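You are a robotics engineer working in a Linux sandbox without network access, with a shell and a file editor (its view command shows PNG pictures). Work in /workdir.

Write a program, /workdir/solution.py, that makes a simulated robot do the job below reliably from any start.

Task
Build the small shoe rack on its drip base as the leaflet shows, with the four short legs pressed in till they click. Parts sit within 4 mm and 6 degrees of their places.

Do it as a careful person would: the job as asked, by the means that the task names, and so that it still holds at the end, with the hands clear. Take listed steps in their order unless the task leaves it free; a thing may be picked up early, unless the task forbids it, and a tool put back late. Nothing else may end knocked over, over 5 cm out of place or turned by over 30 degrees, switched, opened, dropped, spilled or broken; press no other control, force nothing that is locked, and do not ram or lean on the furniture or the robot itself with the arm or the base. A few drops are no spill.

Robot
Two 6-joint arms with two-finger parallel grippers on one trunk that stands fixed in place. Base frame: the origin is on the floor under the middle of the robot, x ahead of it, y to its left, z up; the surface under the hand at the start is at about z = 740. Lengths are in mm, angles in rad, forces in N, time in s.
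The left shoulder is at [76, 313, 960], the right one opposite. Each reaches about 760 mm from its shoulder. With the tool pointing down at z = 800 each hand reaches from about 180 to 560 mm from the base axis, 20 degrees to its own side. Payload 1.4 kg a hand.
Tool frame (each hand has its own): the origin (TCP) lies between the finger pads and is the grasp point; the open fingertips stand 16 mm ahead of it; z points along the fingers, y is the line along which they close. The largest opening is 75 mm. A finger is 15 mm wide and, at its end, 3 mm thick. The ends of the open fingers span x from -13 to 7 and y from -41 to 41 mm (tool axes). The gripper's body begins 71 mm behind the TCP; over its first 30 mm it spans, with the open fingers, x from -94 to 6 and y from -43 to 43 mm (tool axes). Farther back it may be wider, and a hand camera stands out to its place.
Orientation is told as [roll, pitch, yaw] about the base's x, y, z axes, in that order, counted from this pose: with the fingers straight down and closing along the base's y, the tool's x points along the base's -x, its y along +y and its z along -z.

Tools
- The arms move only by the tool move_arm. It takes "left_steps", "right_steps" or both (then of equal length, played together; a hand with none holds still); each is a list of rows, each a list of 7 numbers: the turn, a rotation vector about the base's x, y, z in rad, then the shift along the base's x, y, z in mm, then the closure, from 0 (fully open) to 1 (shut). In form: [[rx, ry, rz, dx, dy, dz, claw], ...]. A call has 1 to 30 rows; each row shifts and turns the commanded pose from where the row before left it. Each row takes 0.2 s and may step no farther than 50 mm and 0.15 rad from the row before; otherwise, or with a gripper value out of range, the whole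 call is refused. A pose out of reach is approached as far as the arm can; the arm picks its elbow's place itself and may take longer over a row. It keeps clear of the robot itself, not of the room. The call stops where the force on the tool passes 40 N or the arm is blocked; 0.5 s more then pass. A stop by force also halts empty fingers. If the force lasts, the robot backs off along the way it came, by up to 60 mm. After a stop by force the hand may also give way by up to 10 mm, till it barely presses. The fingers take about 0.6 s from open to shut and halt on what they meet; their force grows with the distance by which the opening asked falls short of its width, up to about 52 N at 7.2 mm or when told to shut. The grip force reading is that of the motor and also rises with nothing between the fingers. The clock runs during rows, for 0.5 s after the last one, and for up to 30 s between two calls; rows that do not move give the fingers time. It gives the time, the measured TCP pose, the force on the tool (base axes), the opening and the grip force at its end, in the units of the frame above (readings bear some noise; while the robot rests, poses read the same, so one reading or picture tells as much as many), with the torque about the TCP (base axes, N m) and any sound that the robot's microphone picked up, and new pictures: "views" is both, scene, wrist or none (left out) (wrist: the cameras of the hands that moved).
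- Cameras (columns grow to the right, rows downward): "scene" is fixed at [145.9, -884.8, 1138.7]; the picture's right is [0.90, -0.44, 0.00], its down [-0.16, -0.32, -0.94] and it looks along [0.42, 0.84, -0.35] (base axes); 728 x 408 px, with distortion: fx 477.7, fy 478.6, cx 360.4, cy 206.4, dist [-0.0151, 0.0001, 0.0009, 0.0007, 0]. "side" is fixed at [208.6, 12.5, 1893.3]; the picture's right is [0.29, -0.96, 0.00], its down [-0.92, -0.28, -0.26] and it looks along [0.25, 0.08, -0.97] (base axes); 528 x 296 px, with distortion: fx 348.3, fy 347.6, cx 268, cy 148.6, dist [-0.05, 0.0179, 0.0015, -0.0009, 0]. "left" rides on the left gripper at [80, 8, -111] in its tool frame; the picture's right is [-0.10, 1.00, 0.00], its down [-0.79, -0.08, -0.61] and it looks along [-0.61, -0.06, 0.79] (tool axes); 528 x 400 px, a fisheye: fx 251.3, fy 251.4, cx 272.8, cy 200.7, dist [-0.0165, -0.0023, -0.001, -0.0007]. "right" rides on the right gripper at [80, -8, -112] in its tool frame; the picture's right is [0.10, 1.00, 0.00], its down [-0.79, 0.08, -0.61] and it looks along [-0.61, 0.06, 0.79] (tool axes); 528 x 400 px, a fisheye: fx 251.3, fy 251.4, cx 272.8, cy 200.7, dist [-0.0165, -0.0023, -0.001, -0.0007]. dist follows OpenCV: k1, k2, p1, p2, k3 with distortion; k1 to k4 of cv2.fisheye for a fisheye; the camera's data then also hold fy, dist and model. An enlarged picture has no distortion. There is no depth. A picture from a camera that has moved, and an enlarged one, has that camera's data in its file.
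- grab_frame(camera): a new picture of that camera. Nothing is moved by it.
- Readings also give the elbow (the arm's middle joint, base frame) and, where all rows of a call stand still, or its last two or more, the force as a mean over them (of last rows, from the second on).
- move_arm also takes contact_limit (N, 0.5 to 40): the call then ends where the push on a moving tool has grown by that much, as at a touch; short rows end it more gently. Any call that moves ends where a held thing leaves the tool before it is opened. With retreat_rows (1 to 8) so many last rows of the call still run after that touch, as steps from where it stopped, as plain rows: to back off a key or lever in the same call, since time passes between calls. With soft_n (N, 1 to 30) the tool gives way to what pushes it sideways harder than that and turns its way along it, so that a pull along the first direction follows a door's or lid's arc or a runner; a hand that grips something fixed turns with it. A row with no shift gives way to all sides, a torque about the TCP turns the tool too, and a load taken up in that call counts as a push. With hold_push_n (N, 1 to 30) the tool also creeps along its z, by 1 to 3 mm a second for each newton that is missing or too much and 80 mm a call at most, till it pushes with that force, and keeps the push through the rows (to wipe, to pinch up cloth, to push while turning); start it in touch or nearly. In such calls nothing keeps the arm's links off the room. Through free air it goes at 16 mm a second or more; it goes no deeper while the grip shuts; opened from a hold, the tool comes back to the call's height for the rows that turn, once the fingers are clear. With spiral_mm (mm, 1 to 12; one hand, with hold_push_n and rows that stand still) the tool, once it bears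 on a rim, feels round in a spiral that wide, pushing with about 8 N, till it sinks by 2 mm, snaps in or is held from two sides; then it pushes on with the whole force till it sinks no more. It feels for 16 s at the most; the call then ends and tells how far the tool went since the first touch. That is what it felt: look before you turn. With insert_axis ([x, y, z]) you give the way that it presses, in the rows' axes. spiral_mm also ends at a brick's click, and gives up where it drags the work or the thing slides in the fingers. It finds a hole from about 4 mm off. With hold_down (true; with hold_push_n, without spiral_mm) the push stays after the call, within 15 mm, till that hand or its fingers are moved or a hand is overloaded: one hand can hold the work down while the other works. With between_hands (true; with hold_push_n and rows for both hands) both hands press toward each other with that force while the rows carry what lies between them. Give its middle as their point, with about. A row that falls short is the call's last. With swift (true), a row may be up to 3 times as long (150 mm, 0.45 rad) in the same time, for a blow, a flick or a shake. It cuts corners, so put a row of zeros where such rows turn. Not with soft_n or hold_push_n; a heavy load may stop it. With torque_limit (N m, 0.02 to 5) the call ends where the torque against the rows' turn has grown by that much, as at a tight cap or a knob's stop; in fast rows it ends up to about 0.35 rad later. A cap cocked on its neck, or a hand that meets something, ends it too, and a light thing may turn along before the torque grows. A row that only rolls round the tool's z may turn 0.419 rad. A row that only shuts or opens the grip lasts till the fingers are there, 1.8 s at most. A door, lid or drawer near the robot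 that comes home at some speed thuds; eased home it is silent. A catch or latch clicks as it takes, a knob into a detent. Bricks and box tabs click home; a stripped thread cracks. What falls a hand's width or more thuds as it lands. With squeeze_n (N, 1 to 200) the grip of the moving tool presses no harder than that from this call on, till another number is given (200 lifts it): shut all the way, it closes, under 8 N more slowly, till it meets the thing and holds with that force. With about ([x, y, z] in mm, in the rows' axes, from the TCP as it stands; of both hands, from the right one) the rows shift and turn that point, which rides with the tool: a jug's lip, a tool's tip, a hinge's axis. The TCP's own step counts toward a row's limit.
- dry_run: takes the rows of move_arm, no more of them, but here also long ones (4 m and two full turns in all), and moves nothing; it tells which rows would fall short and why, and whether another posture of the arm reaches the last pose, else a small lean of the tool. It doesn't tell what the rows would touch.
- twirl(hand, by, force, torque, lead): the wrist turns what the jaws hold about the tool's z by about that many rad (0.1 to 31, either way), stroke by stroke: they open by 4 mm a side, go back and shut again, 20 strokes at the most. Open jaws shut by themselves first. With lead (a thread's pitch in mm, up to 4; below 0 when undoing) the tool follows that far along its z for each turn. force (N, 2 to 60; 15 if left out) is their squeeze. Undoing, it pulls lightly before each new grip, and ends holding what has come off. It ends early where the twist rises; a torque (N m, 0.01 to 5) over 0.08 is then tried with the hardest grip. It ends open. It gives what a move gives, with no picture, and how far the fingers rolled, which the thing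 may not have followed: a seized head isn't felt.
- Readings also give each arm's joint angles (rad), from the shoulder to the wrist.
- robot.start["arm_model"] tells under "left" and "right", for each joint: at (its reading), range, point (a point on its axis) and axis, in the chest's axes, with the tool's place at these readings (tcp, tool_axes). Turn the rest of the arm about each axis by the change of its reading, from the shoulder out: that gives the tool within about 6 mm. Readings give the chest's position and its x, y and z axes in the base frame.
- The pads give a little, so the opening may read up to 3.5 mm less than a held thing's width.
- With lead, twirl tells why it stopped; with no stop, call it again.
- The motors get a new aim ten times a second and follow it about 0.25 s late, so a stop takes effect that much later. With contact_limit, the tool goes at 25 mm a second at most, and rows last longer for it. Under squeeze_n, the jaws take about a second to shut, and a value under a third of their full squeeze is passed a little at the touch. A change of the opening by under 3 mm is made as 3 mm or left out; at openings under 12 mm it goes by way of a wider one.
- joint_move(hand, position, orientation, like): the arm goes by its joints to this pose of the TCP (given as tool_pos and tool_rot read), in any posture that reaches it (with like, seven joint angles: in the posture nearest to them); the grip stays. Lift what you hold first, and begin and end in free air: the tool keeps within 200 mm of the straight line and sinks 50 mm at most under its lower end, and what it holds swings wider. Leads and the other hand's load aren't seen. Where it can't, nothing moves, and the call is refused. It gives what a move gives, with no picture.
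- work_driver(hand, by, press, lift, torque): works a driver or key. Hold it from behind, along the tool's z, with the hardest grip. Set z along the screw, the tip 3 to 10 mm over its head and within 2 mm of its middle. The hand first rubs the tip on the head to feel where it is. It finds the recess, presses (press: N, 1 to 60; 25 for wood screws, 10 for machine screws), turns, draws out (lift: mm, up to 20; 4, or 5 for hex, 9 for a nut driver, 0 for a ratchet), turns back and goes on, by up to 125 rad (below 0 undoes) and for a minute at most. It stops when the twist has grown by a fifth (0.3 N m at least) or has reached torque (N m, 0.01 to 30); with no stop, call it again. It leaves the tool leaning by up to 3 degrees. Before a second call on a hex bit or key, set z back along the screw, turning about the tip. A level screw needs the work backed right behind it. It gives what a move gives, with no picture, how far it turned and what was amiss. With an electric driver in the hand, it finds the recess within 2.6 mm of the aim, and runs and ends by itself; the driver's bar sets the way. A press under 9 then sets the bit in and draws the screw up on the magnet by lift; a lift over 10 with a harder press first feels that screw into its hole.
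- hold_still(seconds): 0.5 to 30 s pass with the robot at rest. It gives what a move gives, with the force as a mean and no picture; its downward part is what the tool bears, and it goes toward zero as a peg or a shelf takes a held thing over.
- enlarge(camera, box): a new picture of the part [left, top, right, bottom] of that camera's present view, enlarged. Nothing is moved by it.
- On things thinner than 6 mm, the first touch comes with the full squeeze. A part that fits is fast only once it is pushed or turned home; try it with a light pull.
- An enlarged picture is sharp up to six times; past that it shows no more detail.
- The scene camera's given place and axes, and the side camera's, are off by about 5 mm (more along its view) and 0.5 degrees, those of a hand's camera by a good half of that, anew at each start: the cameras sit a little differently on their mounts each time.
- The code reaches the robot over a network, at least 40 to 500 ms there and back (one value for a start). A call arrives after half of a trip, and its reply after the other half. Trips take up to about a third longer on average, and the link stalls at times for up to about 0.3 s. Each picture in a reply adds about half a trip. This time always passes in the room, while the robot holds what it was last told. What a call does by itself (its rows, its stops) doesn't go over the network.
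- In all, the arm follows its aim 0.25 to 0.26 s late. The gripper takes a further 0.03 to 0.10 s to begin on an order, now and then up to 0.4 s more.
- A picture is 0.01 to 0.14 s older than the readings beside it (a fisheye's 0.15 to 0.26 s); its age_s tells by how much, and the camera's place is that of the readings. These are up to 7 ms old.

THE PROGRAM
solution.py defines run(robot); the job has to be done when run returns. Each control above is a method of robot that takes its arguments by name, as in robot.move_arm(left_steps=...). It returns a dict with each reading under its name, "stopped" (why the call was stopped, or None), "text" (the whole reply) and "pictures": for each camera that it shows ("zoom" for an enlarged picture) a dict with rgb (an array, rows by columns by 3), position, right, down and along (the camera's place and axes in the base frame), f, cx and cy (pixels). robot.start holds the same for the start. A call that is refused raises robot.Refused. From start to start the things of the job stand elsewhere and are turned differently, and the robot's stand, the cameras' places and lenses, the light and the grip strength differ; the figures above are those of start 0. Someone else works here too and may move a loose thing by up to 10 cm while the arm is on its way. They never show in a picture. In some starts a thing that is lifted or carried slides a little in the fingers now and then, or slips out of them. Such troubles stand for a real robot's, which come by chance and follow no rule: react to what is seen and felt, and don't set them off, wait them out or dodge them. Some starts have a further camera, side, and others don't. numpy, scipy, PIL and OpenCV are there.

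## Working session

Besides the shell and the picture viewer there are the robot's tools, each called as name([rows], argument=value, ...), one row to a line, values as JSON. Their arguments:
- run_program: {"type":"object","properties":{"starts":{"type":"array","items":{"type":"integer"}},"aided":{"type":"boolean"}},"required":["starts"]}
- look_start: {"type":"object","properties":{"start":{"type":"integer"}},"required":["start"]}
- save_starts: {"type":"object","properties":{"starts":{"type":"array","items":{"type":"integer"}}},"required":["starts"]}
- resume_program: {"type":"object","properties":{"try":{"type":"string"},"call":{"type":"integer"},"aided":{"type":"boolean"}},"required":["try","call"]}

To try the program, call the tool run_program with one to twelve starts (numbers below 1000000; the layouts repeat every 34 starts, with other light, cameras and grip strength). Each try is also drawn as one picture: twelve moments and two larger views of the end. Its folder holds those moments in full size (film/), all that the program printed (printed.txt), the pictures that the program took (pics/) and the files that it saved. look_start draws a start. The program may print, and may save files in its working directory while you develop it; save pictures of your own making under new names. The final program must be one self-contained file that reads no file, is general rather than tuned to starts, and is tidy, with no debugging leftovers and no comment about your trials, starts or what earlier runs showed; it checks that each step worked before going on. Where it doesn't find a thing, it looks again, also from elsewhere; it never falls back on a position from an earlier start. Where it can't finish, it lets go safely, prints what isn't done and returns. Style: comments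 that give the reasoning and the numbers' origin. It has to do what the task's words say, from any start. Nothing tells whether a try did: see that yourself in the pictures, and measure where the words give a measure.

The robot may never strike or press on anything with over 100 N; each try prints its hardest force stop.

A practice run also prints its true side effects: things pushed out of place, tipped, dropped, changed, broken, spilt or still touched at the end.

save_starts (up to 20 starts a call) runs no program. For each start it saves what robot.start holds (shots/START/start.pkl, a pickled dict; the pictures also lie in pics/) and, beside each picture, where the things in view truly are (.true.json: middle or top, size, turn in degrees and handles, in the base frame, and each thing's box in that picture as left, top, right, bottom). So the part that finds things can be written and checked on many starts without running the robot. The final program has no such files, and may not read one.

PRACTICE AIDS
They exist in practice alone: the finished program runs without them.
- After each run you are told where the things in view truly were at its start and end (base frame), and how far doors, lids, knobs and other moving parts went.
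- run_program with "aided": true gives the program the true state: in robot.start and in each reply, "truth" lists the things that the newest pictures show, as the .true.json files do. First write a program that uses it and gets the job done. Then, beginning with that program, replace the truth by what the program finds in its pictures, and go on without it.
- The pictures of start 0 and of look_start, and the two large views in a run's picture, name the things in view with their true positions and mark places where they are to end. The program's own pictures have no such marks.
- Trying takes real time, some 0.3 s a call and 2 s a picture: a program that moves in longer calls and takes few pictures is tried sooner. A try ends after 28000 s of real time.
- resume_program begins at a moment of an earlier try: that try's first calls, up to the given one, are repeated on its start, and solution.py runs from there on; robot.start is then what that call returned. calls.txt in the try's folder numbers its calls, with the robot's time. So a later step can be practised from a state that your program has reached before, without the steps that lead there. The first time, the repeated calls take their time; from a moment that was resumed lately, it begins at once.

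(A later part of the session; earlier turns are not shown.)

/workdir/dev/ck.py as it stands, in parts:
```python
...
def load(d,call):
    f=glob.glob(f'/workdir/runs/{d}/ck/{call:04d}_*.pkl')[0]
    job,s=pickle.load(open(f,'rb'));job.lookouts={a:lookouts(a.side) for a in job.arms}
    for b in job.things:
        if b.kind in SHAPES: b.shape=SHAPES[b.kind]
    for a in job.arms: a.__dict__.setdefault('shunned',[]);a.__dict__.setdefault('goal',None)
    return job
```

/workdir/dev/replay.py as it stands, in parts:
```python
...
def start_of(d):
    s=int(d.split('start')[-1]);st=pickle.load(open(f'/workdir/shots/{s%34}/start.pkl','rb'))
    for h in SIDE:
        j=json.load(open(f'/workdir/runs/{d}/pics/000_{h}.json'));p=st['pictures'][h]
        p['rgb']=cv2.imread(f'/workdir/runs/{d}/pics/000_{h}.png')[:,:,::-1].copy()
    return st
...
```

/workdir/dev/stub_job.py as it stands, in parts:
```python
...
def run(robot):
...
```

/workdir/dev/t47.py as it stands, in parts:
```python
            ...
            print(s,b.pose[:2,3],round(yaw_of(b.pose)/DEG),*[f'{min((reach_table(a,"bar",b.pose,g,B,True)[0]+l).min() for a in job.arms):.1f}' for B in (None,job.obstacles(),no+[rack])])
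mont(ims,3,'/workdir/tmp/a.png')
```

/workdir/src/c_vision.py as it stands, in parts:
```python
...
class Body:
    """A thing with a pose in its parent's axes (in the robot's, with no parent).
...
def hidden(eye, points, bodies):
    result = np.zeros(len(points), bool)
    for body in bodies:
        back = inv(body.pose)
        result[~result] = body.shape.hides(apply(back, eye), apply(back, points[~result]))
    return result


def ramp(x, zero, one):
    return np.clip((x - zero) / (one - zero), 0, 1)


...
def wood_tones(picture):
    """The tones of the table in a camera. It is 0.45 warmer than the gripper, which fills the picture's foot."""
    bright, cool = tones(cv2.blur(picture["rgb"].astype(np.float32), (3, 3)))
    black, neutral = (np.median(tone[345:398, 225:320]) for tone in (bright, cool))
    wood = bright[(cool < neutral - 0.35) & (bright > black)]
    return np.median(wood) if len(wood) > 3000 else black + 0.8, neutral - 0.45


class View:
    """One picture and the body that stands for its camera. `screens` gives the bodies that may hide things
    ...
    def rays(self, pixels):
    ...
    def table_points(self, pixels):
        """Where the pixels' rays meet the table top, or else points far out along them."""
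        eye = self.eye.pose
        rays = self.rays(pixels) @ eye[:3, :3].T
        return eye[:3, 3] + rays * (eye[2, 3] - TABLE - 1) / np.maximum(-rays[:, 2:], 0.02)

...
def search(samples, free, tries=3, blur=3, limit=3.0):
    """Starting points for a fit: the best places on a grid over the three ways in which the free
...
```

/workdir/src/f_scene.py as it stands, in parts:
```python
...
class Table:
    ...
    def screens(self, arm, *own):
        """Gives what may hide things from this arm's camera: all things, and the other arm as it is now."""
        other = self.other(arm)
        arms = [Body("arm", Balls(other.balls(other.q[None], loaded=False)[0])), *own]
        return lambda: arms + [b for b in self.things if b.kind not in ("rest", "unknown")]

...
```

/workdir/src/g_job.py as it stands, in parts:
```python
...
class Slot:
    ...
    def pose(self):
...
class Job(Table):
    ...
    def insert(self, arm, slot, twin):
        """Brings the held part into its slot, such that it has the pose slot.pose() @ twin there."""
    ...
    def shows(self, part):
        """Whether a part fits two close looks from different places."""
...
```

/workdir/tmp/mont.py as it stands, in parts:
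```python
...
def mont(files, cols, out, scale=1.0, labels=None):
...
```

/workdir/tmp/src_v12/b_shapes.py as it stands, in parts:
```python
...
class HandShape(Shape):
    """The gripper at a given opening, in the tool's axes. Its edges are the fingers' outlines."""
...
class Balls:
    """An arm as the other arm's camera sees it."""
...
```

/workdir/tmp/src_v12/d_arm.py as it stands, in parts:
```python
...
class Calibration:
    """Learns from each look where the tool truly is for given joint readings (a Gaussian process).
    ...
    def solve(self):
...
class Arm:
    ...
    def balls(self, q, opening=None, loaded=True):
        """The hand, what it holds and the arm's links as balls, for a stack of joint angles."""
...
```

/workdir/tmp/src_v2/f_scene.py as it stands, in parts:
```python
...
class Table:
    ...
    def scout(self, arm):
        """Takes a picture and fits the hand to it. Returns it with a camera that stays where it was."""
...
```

```bash
cd /workdir && cat > dev/hunts.py <<'E'
import sys;sys.path.insert(0,'/workdir/dev')
from replay import *
def all_hunts():
    H=[]
    for d in sorted(glob.glob('/workdir/runs/0*_start*/hunt')):
        d=os.path.dirname(d);cur=None;n=None;why=''
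        for l in open(d+'/printed.txt'):
            m=re.search(r'scout(\d+)',l)
            if m: n=int(m[1])
            if l.startswith('Trying anew') or l.startswith('=='): cur=None;why=l.strip()[:50]
            m=re.match(r'\s+hunt (\w+) at \[(.*?)\] z\[(.*?)\] y\[(.*?)\] hit (\S+) agreed (\d)',l)
            if m:
                if cur is None: cur=dict(run=os.path.basename(d),kind=m[1],looks=[],why=why);H.append(cur)
                cur['looks'].append(n);cur['last']=[np.array(m[k].split(),float) for k in (2,3,4)];cur['agreed']=int(m[6])
    return H
WOOD={}
def load_look(run,n):
    r=pickle.load(open(f'/workdir/runs/{run}/ov/{n:03d}.pkl','rb'))
    B=[Body(k,SHAPES[k],None,T,sg) for k,T,p,sg in r['things'] if k!='unknown']
    hands=[Body('hand',HandShape(x['width']),None,x['hand']) for x in r['arms']]
    eyes=[Body('eye',None,h,x['eye']) for h,x in zip(hands,r['arms'])]
    V=[]
    corners=np.concatenate([b.corners()[:, :2] for b in B if b.kind in('base','holder','rest','leaflet','bar')])
    known=np.r_[ConvexHull(corners).equations - [0, 0, 30], [[-1, 0, corners[:, 0].min()]]]
    for k,p in r['pics']:
        p={**p,'rgb':cv2.imdecode(p['rgb'],1)}
        key=(run.split('start')[1],k)
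        if key not in WOOD: WOOD[key]=wood_tones(start_of(run)['pictures'][['left','right'][k]])
        eyes[k].wood=WOOD[key]
        o=r['arms'][1-k];a=Arm.__new__(Arm);a.side=o['side'];a.width=o['width'];a.held=None;a.calibration=Calibration(a.side);a.calibration.looks=o['looks'];a.calibration.solve()
        scr=[Body('arm',Balls(a.balls(o['q'][None])[0])),hands[k]]+[b for b in B if b.kind!='rest']
        V.append(View(p,eyes[k],(lambda s=scr:s),lambda:known))
    return V,B
if __name__=='__main__':
    for i,h in enumerate(all_hunts()): print(i,h['run'],h['kind'],h['looks'][0],len(h['looks']),h['agreed'],*h['last'],h['why'])
E
export OMP_NUM_THREADS=1 OPENBLAS_NUM_THREADS=1; python3 dev/hunts.py; cat dev/replay.py | head -30 | cut -c1-200
```

```text
0 034_start11 leg 10 8 2 [ 576.  -223.2  783. ] [ 0.2  0.9 -0.5] [ 0.4 -0.5 -0.7] Trying anew: the leg slipped out of the fingers.
1 034_start11 leg 23 5 2 [444.6 189.4 754.4] [ 1.   0.2 -0.2] [ 0.  -0.8 -0.6] Trying anew: the leg slipped out of the fingers.
2 034_start11 bar 34 8 5 [510.2 119.4 765. ] [-0.8  0.5 -0.1] [-0.6 -0.8  0.1] Trying anew: the bar slipped out of the fingers.
3 034_start19 leg 28 16 0 [184.6 516.8 791. ] [-0.2  0.9 -0.5] [-0.2  0.4  0.9] Trying anew: the leg slipped out of the fingers.
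4 034_start3 bar 10 3 2 [498.9  92.7 752.1] [1.  0.3 0. ] [ 0.3 -1.   0. ] Trying anew: the bar slipped out of the fingers.
5 034_start43 leg 12 3 2 [525.7 208.9 745.3] [-0.9  0.4  0. ] [-0.4 -0.9  0. ] Trying anew: the leg slipped out of the fingers.
6 034_start43 bar 23 7 2 [582.1 177.2 788.2] [0. 0. 1.] [ 1. -0. -0.] Trying anew: the bar slipped out of the fingers.
7 034_start43 bar 34 4 2 [549.  -60.  751.7] [0. 0. 1.] [-1.  -0.3  0. ] Trying anew: the bar slipped out of the fingers.
8 034_start43 post 65 5 2 [753.7  68.2 748.8] [-0.1  1.   0.1] [-0.   0.1 -1. ] Trying anew: the post slipped out of the fingers.
9 036_start37 leg 18 3 2 [ 724.9 -145.6  759.1] [ 0.2 -0.   1. ] [-0.3 -1.   0. ] Trying anew: the leg slipped out of the fingers.
10 036_start37 bar 33 5 3 [ 658.9 -158.3  827.6] [-0.4 -0.1 -0.9] [ 0.9  0.2 -0.5] Trying anew: the bar slipped out of the fingers.
11 036_start37 bar 48 7 2 [594.3 145.2 788.9] [-0.  0.  1.] [ 1.   0.2 -0. ] Trying anew: the bar slipped out of the fingers.
12 036_start37 rod 67 7 2 [667.5  10.8 818.8] [-1.  -0.2  0.1] [ 0.2 -1.   0. ] Trying anew: the rod slipped out of the fingers.
13 036_start37 rod 143 13 2 [580.4 644.4 875.6] [ 0.7 -0.7  0.3] [-0.5 -0.1  0.9] Trying anew: the rod slipped out of the fingers.
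14 036_start37 rod 158 3 2 [653.9 652.9 755.2] [ 0. -1. -0.] [-1.  -0.   0.1] Trying anew: the rod isn't where it was.
15 036_start46 leg 14 4 2 [512.8 335.8 749.5] [ 1.  -0.2 -0.1] [-0.1 -0.4 -0.9] Trying anew: the leg slipped out of the fingers.
16 036_start48 post 43 5 2 [464.9 198.1 746. ] [ 1.  -0.1 -0. ] [-0.  -0.9  0.5] Trying anew: the post slipped out of the fingers.
17 036_start50 bar 19 3 2 [590.6  38.7 751.4] [ 0. -0.  1.] [ 1.  -0.2 -0. ] Trying anew: the bar slipped out of the fingers.
18 036_start50 bar 26 3 2 [ 565.9 -206.1  746. ] [-0.  0.  1.] [-1.  0. -0.] Trying anew: the bar slipped out of the fingers.
19 036_start50 post 51 3 2 [542.9  79.1 856. ] [ 0.1 -0.   1. ] [ 0.5  0.9 -0. ] Trying anew: the post slipped out of the fingers.
20 036_start50 post 57 3 2 [275.4 381.6 742. ] [-0.1 -0.6  0.8] [-0.1  0.8  0.6] Trying anew: the post slipped out of the fingers.
21 036_start50 post 62 16 1 [550.3 103.4 928.6] [-0. -0. -1.] [-0.3  0.9 -0. ] Trying anew: the post isn't where it was.
22 037_start46 leg 19 3 2 [571.8 325.5 746. ] [-1.   0.2  0. ] [-0.2 -1.   0.2] == poke cost 1.0 left [ 11.  -7. -21.] z[-0.58  0.
23 037_start46 leg 23 3 2 [572.1 325.7 745.8] [-1.   0.2  0. ] [-0.2 -1.   0.2] == poke cost 1.0 left [-10.  11.  76.] z[ 0.85 -0.
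24 037_start46 leg 27 3 2 [573.3 325.9 745. ] [-1.   0.2  0. ] [-0.2 -1.   0.2] == poke cost 1.5 left [-11.  11.  76.] z[ 0.85 -0.
25 037_start46 leg 31 3 2 [572.3 325.7 745.7] [-1.   0.2  0. ] [-0.2 -1.   0.3] == poke cost 6.1 left [-11.  11.  75.] z[ 0.85 -0.
26 037_start46 leg 35 3 2 [519.7 335.1 748.4] [ 1.  -0.2 -0. ] [-0.1 -0.4 -0.9] == poke cost 1.4 left [-10.  11.  76.] z[ 0.82 -0.
27 037_start46 leg 39 3 2 [520.6 336.  747.5] [ 1.  -0.2 -0. ] [-0.1 -0.4 -0.9] == poke cost 1.1 left [ 11.  -8. -18.] z[-0.6   0.
28 037_start46 leg 43 3 2 [524.6 334.3 748.4] [ 1.  -0.2 -0. ] [-0.1 -0.4 -0.9] == poke cost 1.7 left [ 11.  -8. -18.] z[-0.6   0.
29 037_start46 leg 47 3 2 [524.1 333.8 749.1] [ 1.  -0.2 -0. ] [-0.1 -0.4 -0.9] == poke cost 1.1 left [ 13.  -8. -16.] z[-0.69  0.
30 037_start46 leg 51 3 2 [529.2 333.4 748.3] [ 1.  -0.2 -0. ] [-0.1 -0.4 -0.9] == poke cost 0.8 left [ 11.  -8. -18.] z[-0.59  0.
31 037_start46 leg 55 3 2 [530.5 333.4 747.8] [ 1.  -0.2 -0. ] [-0.1 -0.4 -0.9] == poke cost 1.2 left [ 11.  -9. -18.] z[-0.59  0.
32 037_start46 leg 59 1 0 [530.9 335.1 747.6] [ 1.  -0.2 -0. ] [-0.1 -0.4 -0.9] == poke cost 1.5 left [ 11.  -9. -18.] z[-0.59  0.
33 038_start46 leg 19 3 2 [576.4 324.8 745.7] [-1.   0.2  0. ] [ 0.1  0.7 -0.7] == poke cost 1.2 left [ 12.  -6. -18.] z[-0.75  0.
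34 038_start46 leg 23 4 2 [538.4 331.6 746.9] [ 1.  -0.2 -0. ] [-0.1 -0.7 -0.7] == poke cost 1.6 left [  3. -14.  76.] z[-0.39  0.
35 039_start48 post 53 3 2 [641.4 188.1 744.7] [-1.  -0.1  0. ] [ 0.  -0.1 -1. ] == poke cost 6.5 left [ 11.   6. -18.] z[-0.88 -0.
36 039_start48 post 59 3 2 [663.9 189.3 744.5] [-1.  -0.1  0. ] [ 0.1 -1.   0.3] == poke cost 20.0 left [  1. -13. 149.] z[ 0.05  0
37 040_start48 post 51 3 2 [648.3 184.4 744.6] [-1.  -0.1  0. ] [ 0.1 -0.9  0.4] == poke cost 14.7 left [  8.  13. -16.] z[-0.65 -0
38 045_start20 bar 22 7 2 [ 463.8 -138.3  760.5] [ 0.8 -0.5  0.1] [0.5 0.9 0.1] Trying anew: the bar slipped out of the fingers.
39 045_start22 leg 15 3 2 [563.6 126.9 748.6] [ 0. -0.  1.] [ 1.  -0.2 -0. ] Trying anew: the leg slipped out of the fingers.
40 045_start22 rod 34 26 0 [ 638.  -107.4  802.8] [-0.3  0.4  0.9] [-0.4 -0.9  0.3] Trying anew: the rod slipped out of the fingers.
41 045_start24 rod 28 21 2 [534.5 -88.8 797.7] [ 0.  -0.2 -1. ] [-0.   1.  -0.2] Trying anew: the rod slipped out of the fingers.
42 045_start24 post 72 4 2 [361.5 125.8 746.4] [ 1.   0.2 -0. ] [-0.1  0.5 -0.9] Trying anew: the post isn't where it was.
43 045_start24 bar 83 26 0 [611.9 565.3 771.7] [ 0.7 -0.6  0.4] [ 0.7  0.6 -0.4] Trying anew: the bar slipped out of the fingers.
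44 045_start27 bar 25 4 2 [534.9 151.9 750.6] [-0.1  1.   0. ] [ 1.   0.1 -0. ] Trying anew: the bar slipped out of the fingers.
45 045_start27 handle 80 3 2 [364.9 184.5 759.7] [ 1.  -0.1  0. ] [0.1 1.  0.2] Trying anew: the handle slipped out of the fingers
46 045_start29 leg 13 10 2 [393.4 163.9 765.6] [-0.1 -0.9  0.5] [0.5 0.4 0.7] Trying anew: the leg slipped out of the fingers.
47 045_start29 leg 26 26 0 [ 369.6 -144.9  748.8] [-0. -0.  1.] [-1.  0. -0.] Trying anew: the leg isn't where it was.
48 045_start30 leg 16 26 0 [532.7 267.2 791.2] [ 0.1  0.8 -0.5] [-0.9  0.3  0.2] Trying anew: the leg slipped out of the fingers.
49 045_start33 post 41 3 2 [603.1 298.3 744.9] [-0.9 -0.5  0. ] [-0.1  0.2 -1. ] Trying anew: the post slipped out of the fingers.
50 045_start33 bar 52 4 2 [ 358.6 -141.6  739.5] [ 0. -0.  1.] [-0.8  0.6  0. ] Trying anew: the bar slipped out of the fingers.
51 045_start33 bar 66 5 2 [ 429.7 -195.5  765.7] [-0.9 -0.4  0.1] [ 0.4 -0.9  0.2] Trying anew: the bar slipped out of the fingers.
52 045_start33 rod 82 26 1 [451.   41.8 957. ] [-0.   0.1  1. ] [-0.1  1.  -0.1] Trying anew: the rod slipped out of the fingers.
53 046_start54 post 38 26 0 [647.4  49.  811.7] [-0. -0.  1.] [1.  0.1 0. ] Trying anew: the post slipped out of the fingers.
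from hooks import *
import hooks
import functools,json
@functools.lru_cache
def start_of(d):
    s=int(d.split('start')[-1]);st=pickle.load(open(f'/workdir/shots/{s%34}/start.pkl','rb'))
    for h in SIDE:
        j=json.load(open(f'/workdir/runs/{d}/pics/000_{h}.json'));p=st['pictures'][h]
        p['rgb']=cv2.imread(f'/workdir/runs/{d}/pics/000_{h}.png')[:,:,::-1].copy()
    return st
def rebuild(d,n):
    """The job as it was just before look n (things from look n-1, held part from look n)."""
    R=lambda k:pickle.load(open(f'/workdir/runs/{d}/ov/{k:03d}.pkl','rb'));r,prev=R(n),R(n-1);s=int(d.split('start')[-1])
    pics=[{**p,'rgb':cv2.imdecode(p['rgb'],1)} for _,p in r['pics']];who=[k for k,_ in r['pics']]
    class Rob:
        start=start_of(d)
        def grab_frame(self,camera): return dict(pictures={camera:next(p for p,k in zip(pics,who) if k==(camera=='right') and p.get('model')=='fisheye')})
        def enlarge(self,camera,box):
            i=next(i for i,(p,k) in enumerate(zip(pics,who)) if p is not None and k==(camera=='right') and p.get('model')!='fisheye');p,pics[i]=pics[i],{'model':'fisheye'};return dict(pictures={'zoom'
    job=Job.__new__(Job);job.robot=Rob();job.arms=[Arm(job.robot,h) for h in SIDE]
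    for a,x,y in zip(job.arms,r['arms'],prev['arms']):
        a.q=x['q'];a.width=x['width'];a.hand.shape=HandShape(a.width);a.eye.rel=x['eye'];a.calibration.looks=y['looks'];a.calibration.solve();a.reckon()
    B=[Body(k,SHAPES.get(k) or block_shape(([0,0,-9],[1,1,-8]))) for k,*_ in r['things']];same=len(prev['things'])==len(B)
    for i,(b,(k,T,p,sg)) in enumerate(zip(B,r['things'])):
        src=prev['things'] if same and prev['things'][i][2]==p else r['things']
        b.put(None if p is None else B[p],src[i][1] if p is None else inv(src[p][1])@src[i][1],src[i][3])
    for a,x,y in zip(job.arms,r['arms'],prev['arms']):
        if x['held'] is not None:
            a.held=B[x['held']];a.grip.put(a.hand,y['grip'] if y['held']==x['held'] else np.eye(4),IN_PADS[a.held.kind=='rod']);a.held.put(a.grip,inv(x['hand']@x['grip'])@r['things'][x['held']][1],np.
    job.things=B;job.surveyed=True;job.base=next(b for b in B if b.kind=='base');job.rec=r;job.who=who;job.pics=pics
```

```bash
cd /workdir && export OMP_NUM_THREADS=1 OPENBLAS_NUM_THREADS=1; cat > tmp/odd2.py <<'E'
def odd_map2(view, base):
    bright, cool = view.bright[::2, ::2], view.cool[::2, ::2]
    pixels = 2 * np.indices(cool.shape)[::-1].reshape(2, -1).T
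    points, eye = view.table_points(pixels), view.eye.pose[:3, 3]
    covered = hidden(eye, points, [b for b in view.screens() if b.kind not in ("base", "holder")])
    near = (np.c_[points[:, :2], np.ones(len(points))] @ view.known().T).max(1) < 120
    free = (view.shows(100 * view.rays(pixels), pixels) & ~covered & near).reshape(cool.shape)
    on_base = hidden(eye, points, [base]).reshape(cool.shape)
    tray, wood = (cv2.erode((free & part).astype(np.float32), np.ones((3, 3))) for part in (on_base, ~on_base))
    shade, blue = (np.median(tone[tray > 0]) if tray.sum() > 100 else usual for tone, usual in ((bright, -0.35), (cool, 0.6)))
    unlike_base = np.maximum(ramp(abs(cool - blue), 0.06, 0.12), ramp(bright - shade, 0.25, 0.45))
    odd = (tray * unlike_base + wood * ramp(cool, 0.12, 0.28)).astype(np.float32)
    odd = cv2.morphologyEx(odd, cv2.MORPH_TOPHAT, cv2.getStructuringElement(cv2.MORPH_ELLIPSE, (31, 31)))
    return (2 * odd - 1) * (tray + wood)
E
cat > tmp/t73.py <<'E'
import sys;sys.path.insert(0,'/workdir/dev')
from hunts import *
exec(open('/workdir/tmp/odd2.py').read())
H=all_hunts();ims=[]
for a in sys.argv[1:]:
    i,k=map(int,a.split(':'));h=H[i];V,B=load_look(h['run'],h['looks'][k]);v=V[0];base=next(b for b in B if b.kind=='base')
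    im=v.lens['rgb'][:,:,::-1].copy();cv2.putText(im,a+h['kind'],(5,20),0,.7,(0,0,255),2)
    g=lambda m:cv2.resize(cv2.cvtColor(((m+1)*127).clip(0,255).astype(np.uint8),cv2.COLOR_GRAY2BGR),(528,400))
    ims+=[im,g(odd_map2(v,base))]
mont(ims,4,'/workdir/tmp/a.png')
E
python3 tmp/t73.py 0:0 3:0 13:0 20:0 40:0 41:0 46:0 48:0 52:0 53:0
```

```text
(no output)
```

View /workdir/tmp/a.png

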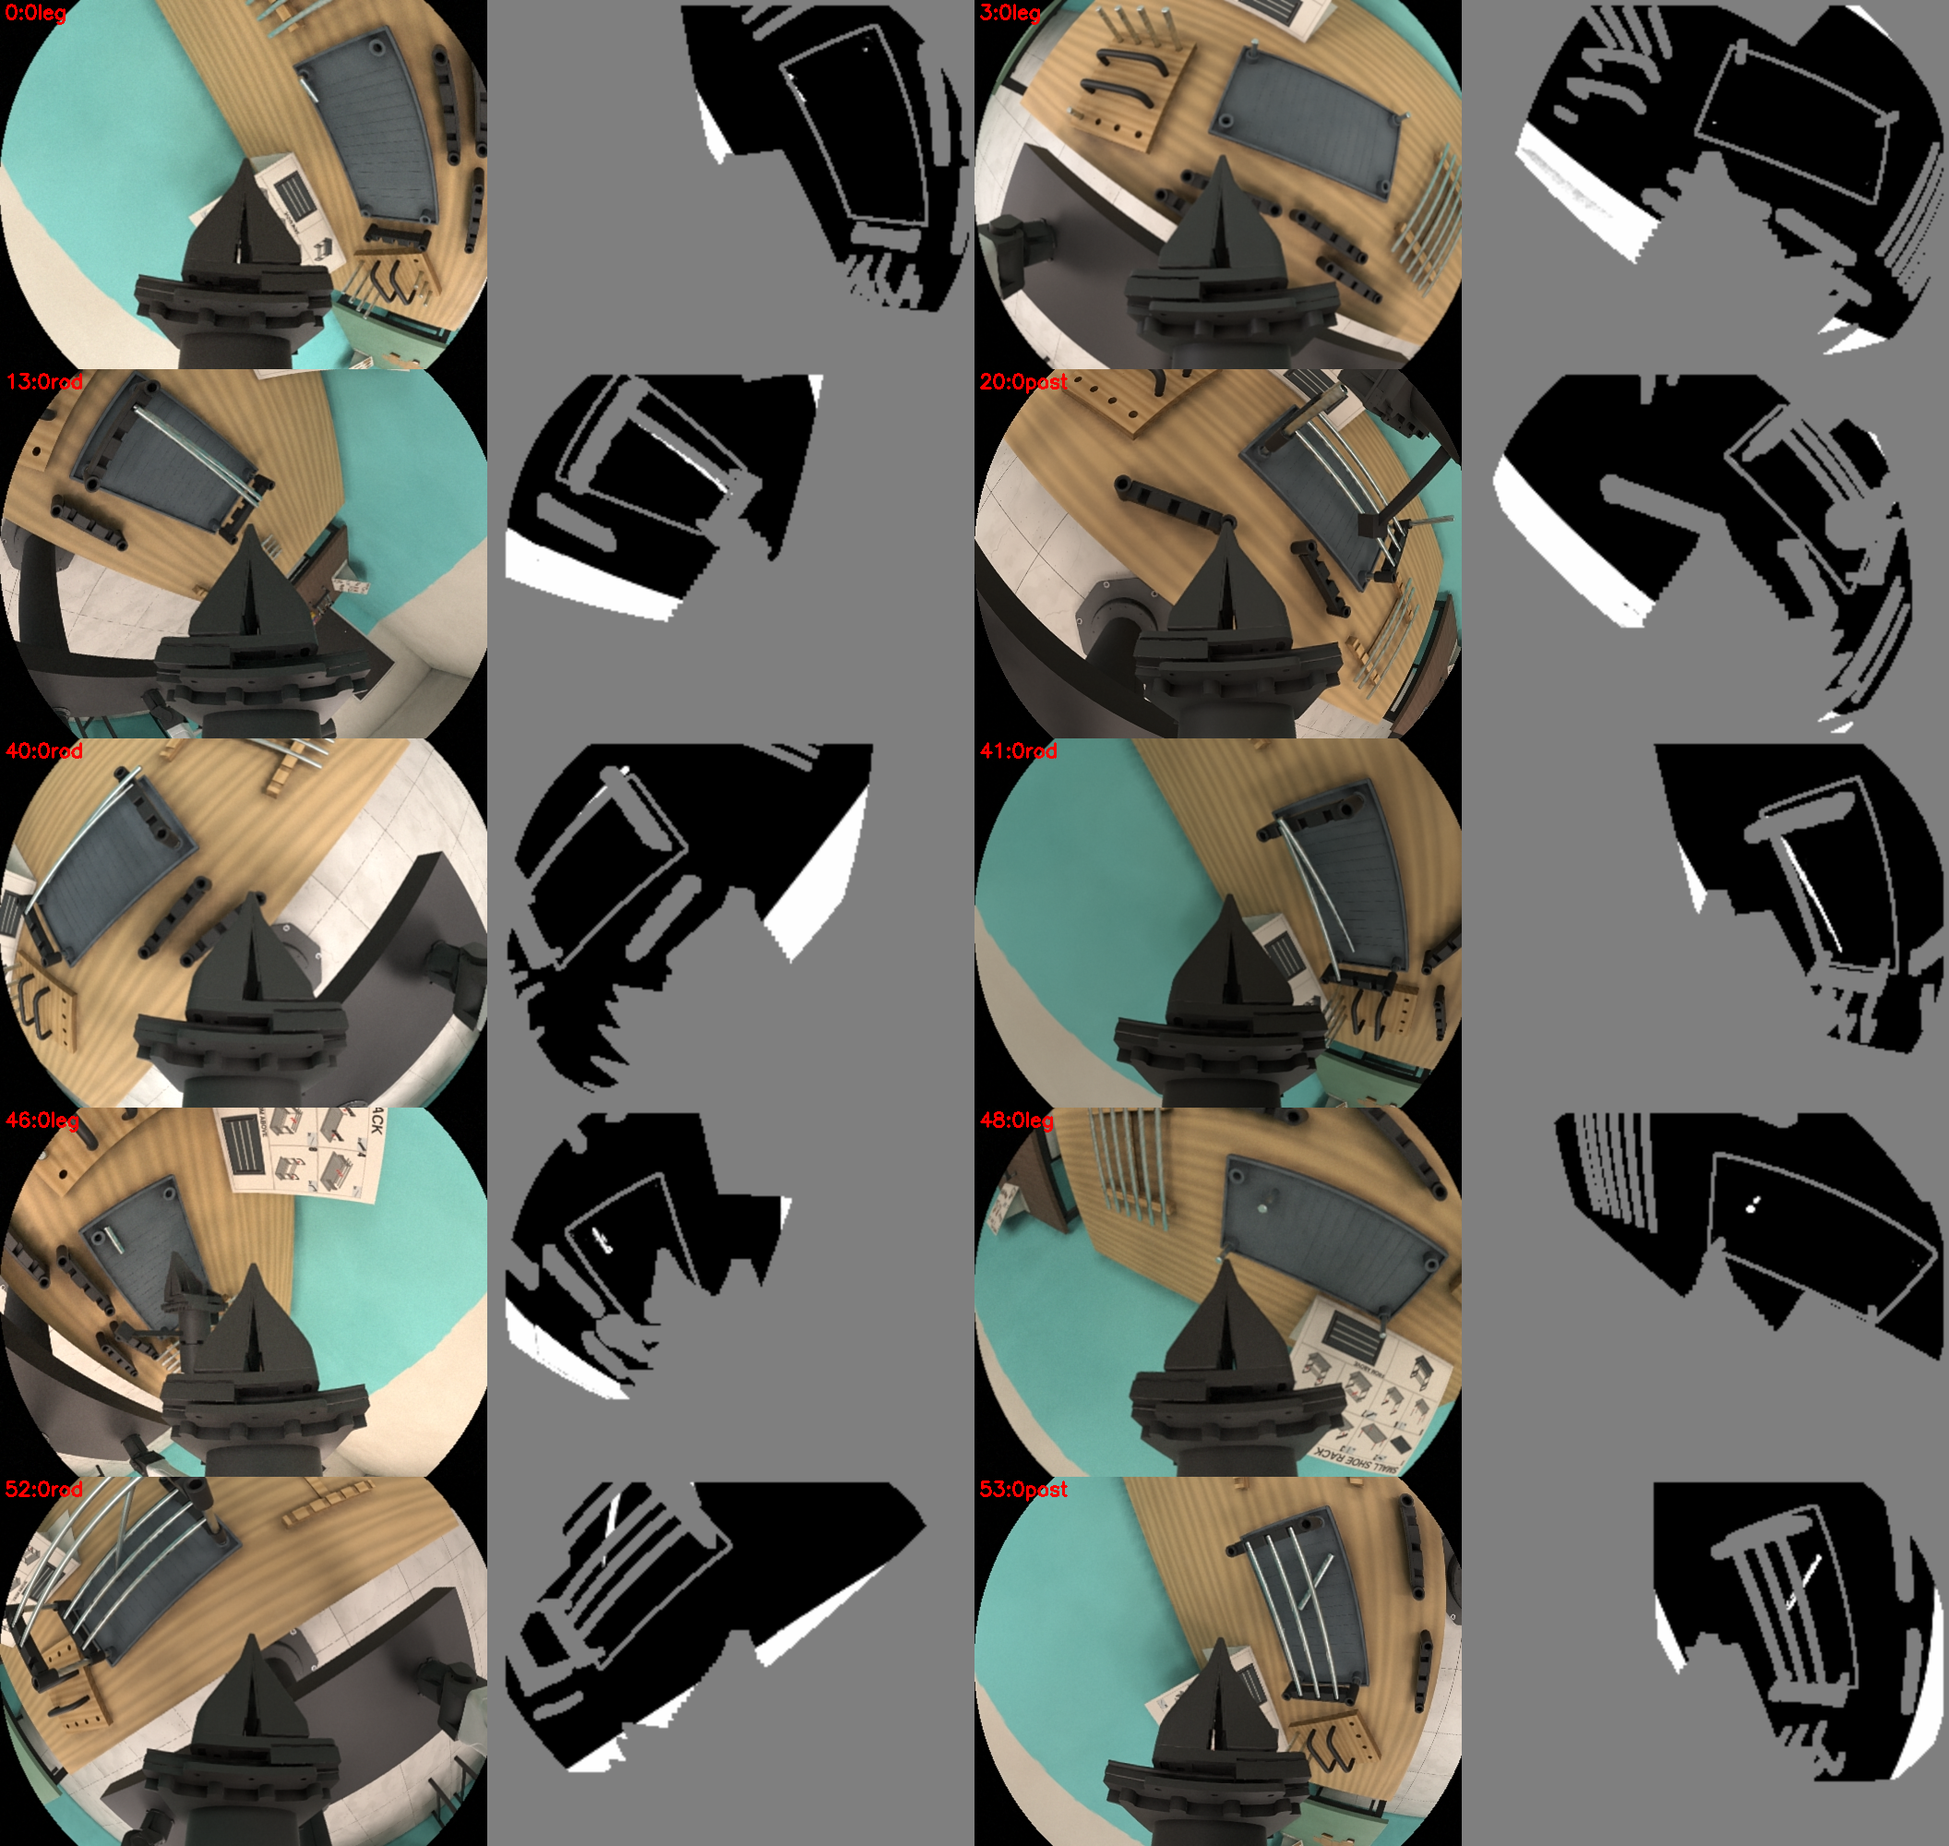

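```bash
cd /workdir && export OMP_NUM_THREADS=1 OPENBLAS_NUM_THREADS=1; head -16 src/a_geom.py | grep import; sed -n '/^class Shape/,/^class [A-R]\|^def /p' src/b_shapes.py | head -75; cat dev/drops.py | cut -c1-200
```

```text
import contextlib
import functools
import itertools
import cv2
import numpy as np
from scipy.sparse.csgraph import dijkstra
from scipy.spatial import ConvexHull
from scipy.spatial.distance import cdist
from scipy.spatial.transform import Rotation
class Shape:
    """A thing as sample points on its edges (to fit pictures) and as solids (to hide and to hit).

    A sample holds: place, direction of the edge, radius (0 for a sharp edge; else the place lies on
    the axis of a tube and the sign picks one of its two outlines), length in mm, weight.
    """

    def __init__(self):
        self.edges, self.tubes, self.boxes = np.zeros((0, 9)), np.zeros((0, 7)), np.zeros((0, 2, 3))

    def _add(self, places, directions, radius, length, weight):
        n = len(places)
        rows = np.c_[places, np.broadcast_to(directions, (n, 3)), np.tile([radius, length, weight], (n, 1))]
        self.edges = np.r_[self.edges, rows]

    def line(self, a, b, n, weight=1.0, radius=0.0):
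        a, b = np.array(a, float), np.array(b, float)
        self._add(a + np.outer((np.arange(n) + 0.5) / n, b - a), unit(b - a), radius, norm(b - a) / n, weight)

    def ring(self, middle, radius, n, weight=1.0, axes=(EX, EY)):
        t = np.arange(n) * 2 * np.pi / n
        self._add(np.array(middle) + radius * np.c_[np.cos(t), np.sin(t)] @ axes,
                  np.c_[-np.sin(t), np.cos(t)] @ axes, 0, 2 * np.pi * radius / n, weight)

    def tube(self, a, b, radius, n, weight=1.0, short=0.0):
        """The solid ends `short` before b, so that it doesn't hide the mouth of a socket there."""
        for sign in (1, -1):
            self.line(a, b, n, weight, sign * radius)
        self.tubes = np.r_[self.tubes, [np.r_[a, b - short * unit(np.subtract(b, a)), radius]]]

    def box(self, a, b):
        self.boxes = np.r_[self.boxes, [[np.minimum(a, b), np.maximum(a, b)]]]

    def finish(self, balls=()):
        """Adds the bounds, and balls (x, y, z, radius) that stand for the thing while it is carried."""
        ends = self.tubes[:, :6].reshape(-1, 2, 3)
        pad = self.tubes[:, None, 6:] * np.sqrt(1 - unit(ends[:, 1:] - ends[:, :1]) ** 2)
        corners = np.r_[ends - pad, ends + pad, self.boxes].reshape(-1, 3)
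        self.low, self.high = corners.min(0), corners.max(0)
        self.balls = np.array([np.r_[a + (b - a) * along / norm(b - a), r] for (a, b), r in zip(ends, self.tubes[:, 6])
                               for along in np.linspace(min(r, norm(b - a) / 2), max(norm(b - a) - r, norm(b - a) / 2),
                                                        1 + int(norm(b - a) / 12))] + list(balls))
        return self

    def outline(self, eye):
        """The samples' places as seen from eye: a tube's outline depends on the line of sight."""
        place, along, radius = self.edges[:, :3], self.edges[:, 3:6], self.edges[:, 6:7]
        out = eye - place
        out -= along * (out * along).sum(1, keepdims=True)
        sine = np.minimum(abs(radius) / (norm(out)[:, None] + 1e-9), 1)
        out = unit(out)
        return place + abs(radius) * sine * out + radius * np.sqrt(1 - sine**2) * np.cross(along, out)

    def hides(self, eye, points, skin=0.3):
        """Which points lie behind the solids, shrunk by skin so that they don't hide their own edges."""
        hidden = np.zeros(len(points), bool)
        reach, rays = norm(points - eye) - 0.8, unit(points - eye) + 1e-9
        near = pierces(self.low - eye, self.high - eye, rays, reach)
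        if not near.any():
            return hidden
        reach, rays = reach[near, None], rays[near]
        hit = pierces(self.boxes[:, 0] + skin - eye, self.boxes[:, 1] - skin - eye, rays[:, None], reach).any(1)
        axis, start = self.tubes[:, 3:6] - self.tubes[:, :3], eye - self.tubes[:, :3]
        length, axis = norm(axis), unit(axis)
        height, slope = (start * axis).sum(1), rays @ axis.T
        A, B = 1 - slope**2 + 1e-9, rays @ start.T - height * slope
        root = B * B - A * ((start**2).sum(1) - height**2 - (self.tubes[:, 6] - skin) ** 2)
        root = np.sqrt(np.maximum(root, 0))
        a, b = (skin - height) / slope, (length - skin - height) / slope
        enter, leave = np.maximum((-B - root) / A, np.minimum(a, b)), np.minimum((root - B) / A, np.maximum(a, b))
        hidden[near] = hit | (np.maximum(enter, 0) < np.minimum(leave, reach)).any(1)
        return hidden

    def distance(self, points):
        """Distance of each point from the solids; below zero inside."""
"""Practice only: lets parts fall on purpose, to exercise the recovery."""
from hooks import *
def install(job,chance,plan=None):
    rng=np.random.default_rng(start_number());D=dict(at=None,n=0,last=None)
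    pick=Job.pick
    def mypick(self,arm,part,k):
        new=arm.held is not part;pick(self,arm,part,k)
        if new:
            D['n']+=1
            if part is not D['last'] and (D['n'] in plan if plan else rng.random()<chance.get(part.kind,0)): D.update(at=S['t']+rng.uniform(2,5.5),arm=arm,last=part)
    Job.pick=mypick
    spy=job.robot;raw=Spy.__getattr__(spy,'move_arm')
    def move_arm(**kw):
        (key,rows),=kw.items()
        if D['at'] is not None and D['arm'].held is None: D['at']=None
        if D['at'] is None or not key.startswith(D['arm'].side) or S['t']+0.2*len(rows)<D['at']: return raw(**kw)
        k=int(np.clip((D['at']-S['t'])/0.2,1,min(len(rows),24)));D['at']=None;w=WIDTH[D['arm'].held.kind]+8
        r=raw(**{key:rows[:k]+[[0]*6+[1-w/75.5]]*3+[[0]*6+[1]]*3})
        print(f"   [{S['calls']}] !! INJECTED DROP of {D['arm'].held.kind} at",r[D['arm'].side+'_tool_pos'],r[D['arm'].side+'_grip_width'],flush=True)
        return {**r,'stopped':'injected'}
    spy.move_arm=move_arm
```

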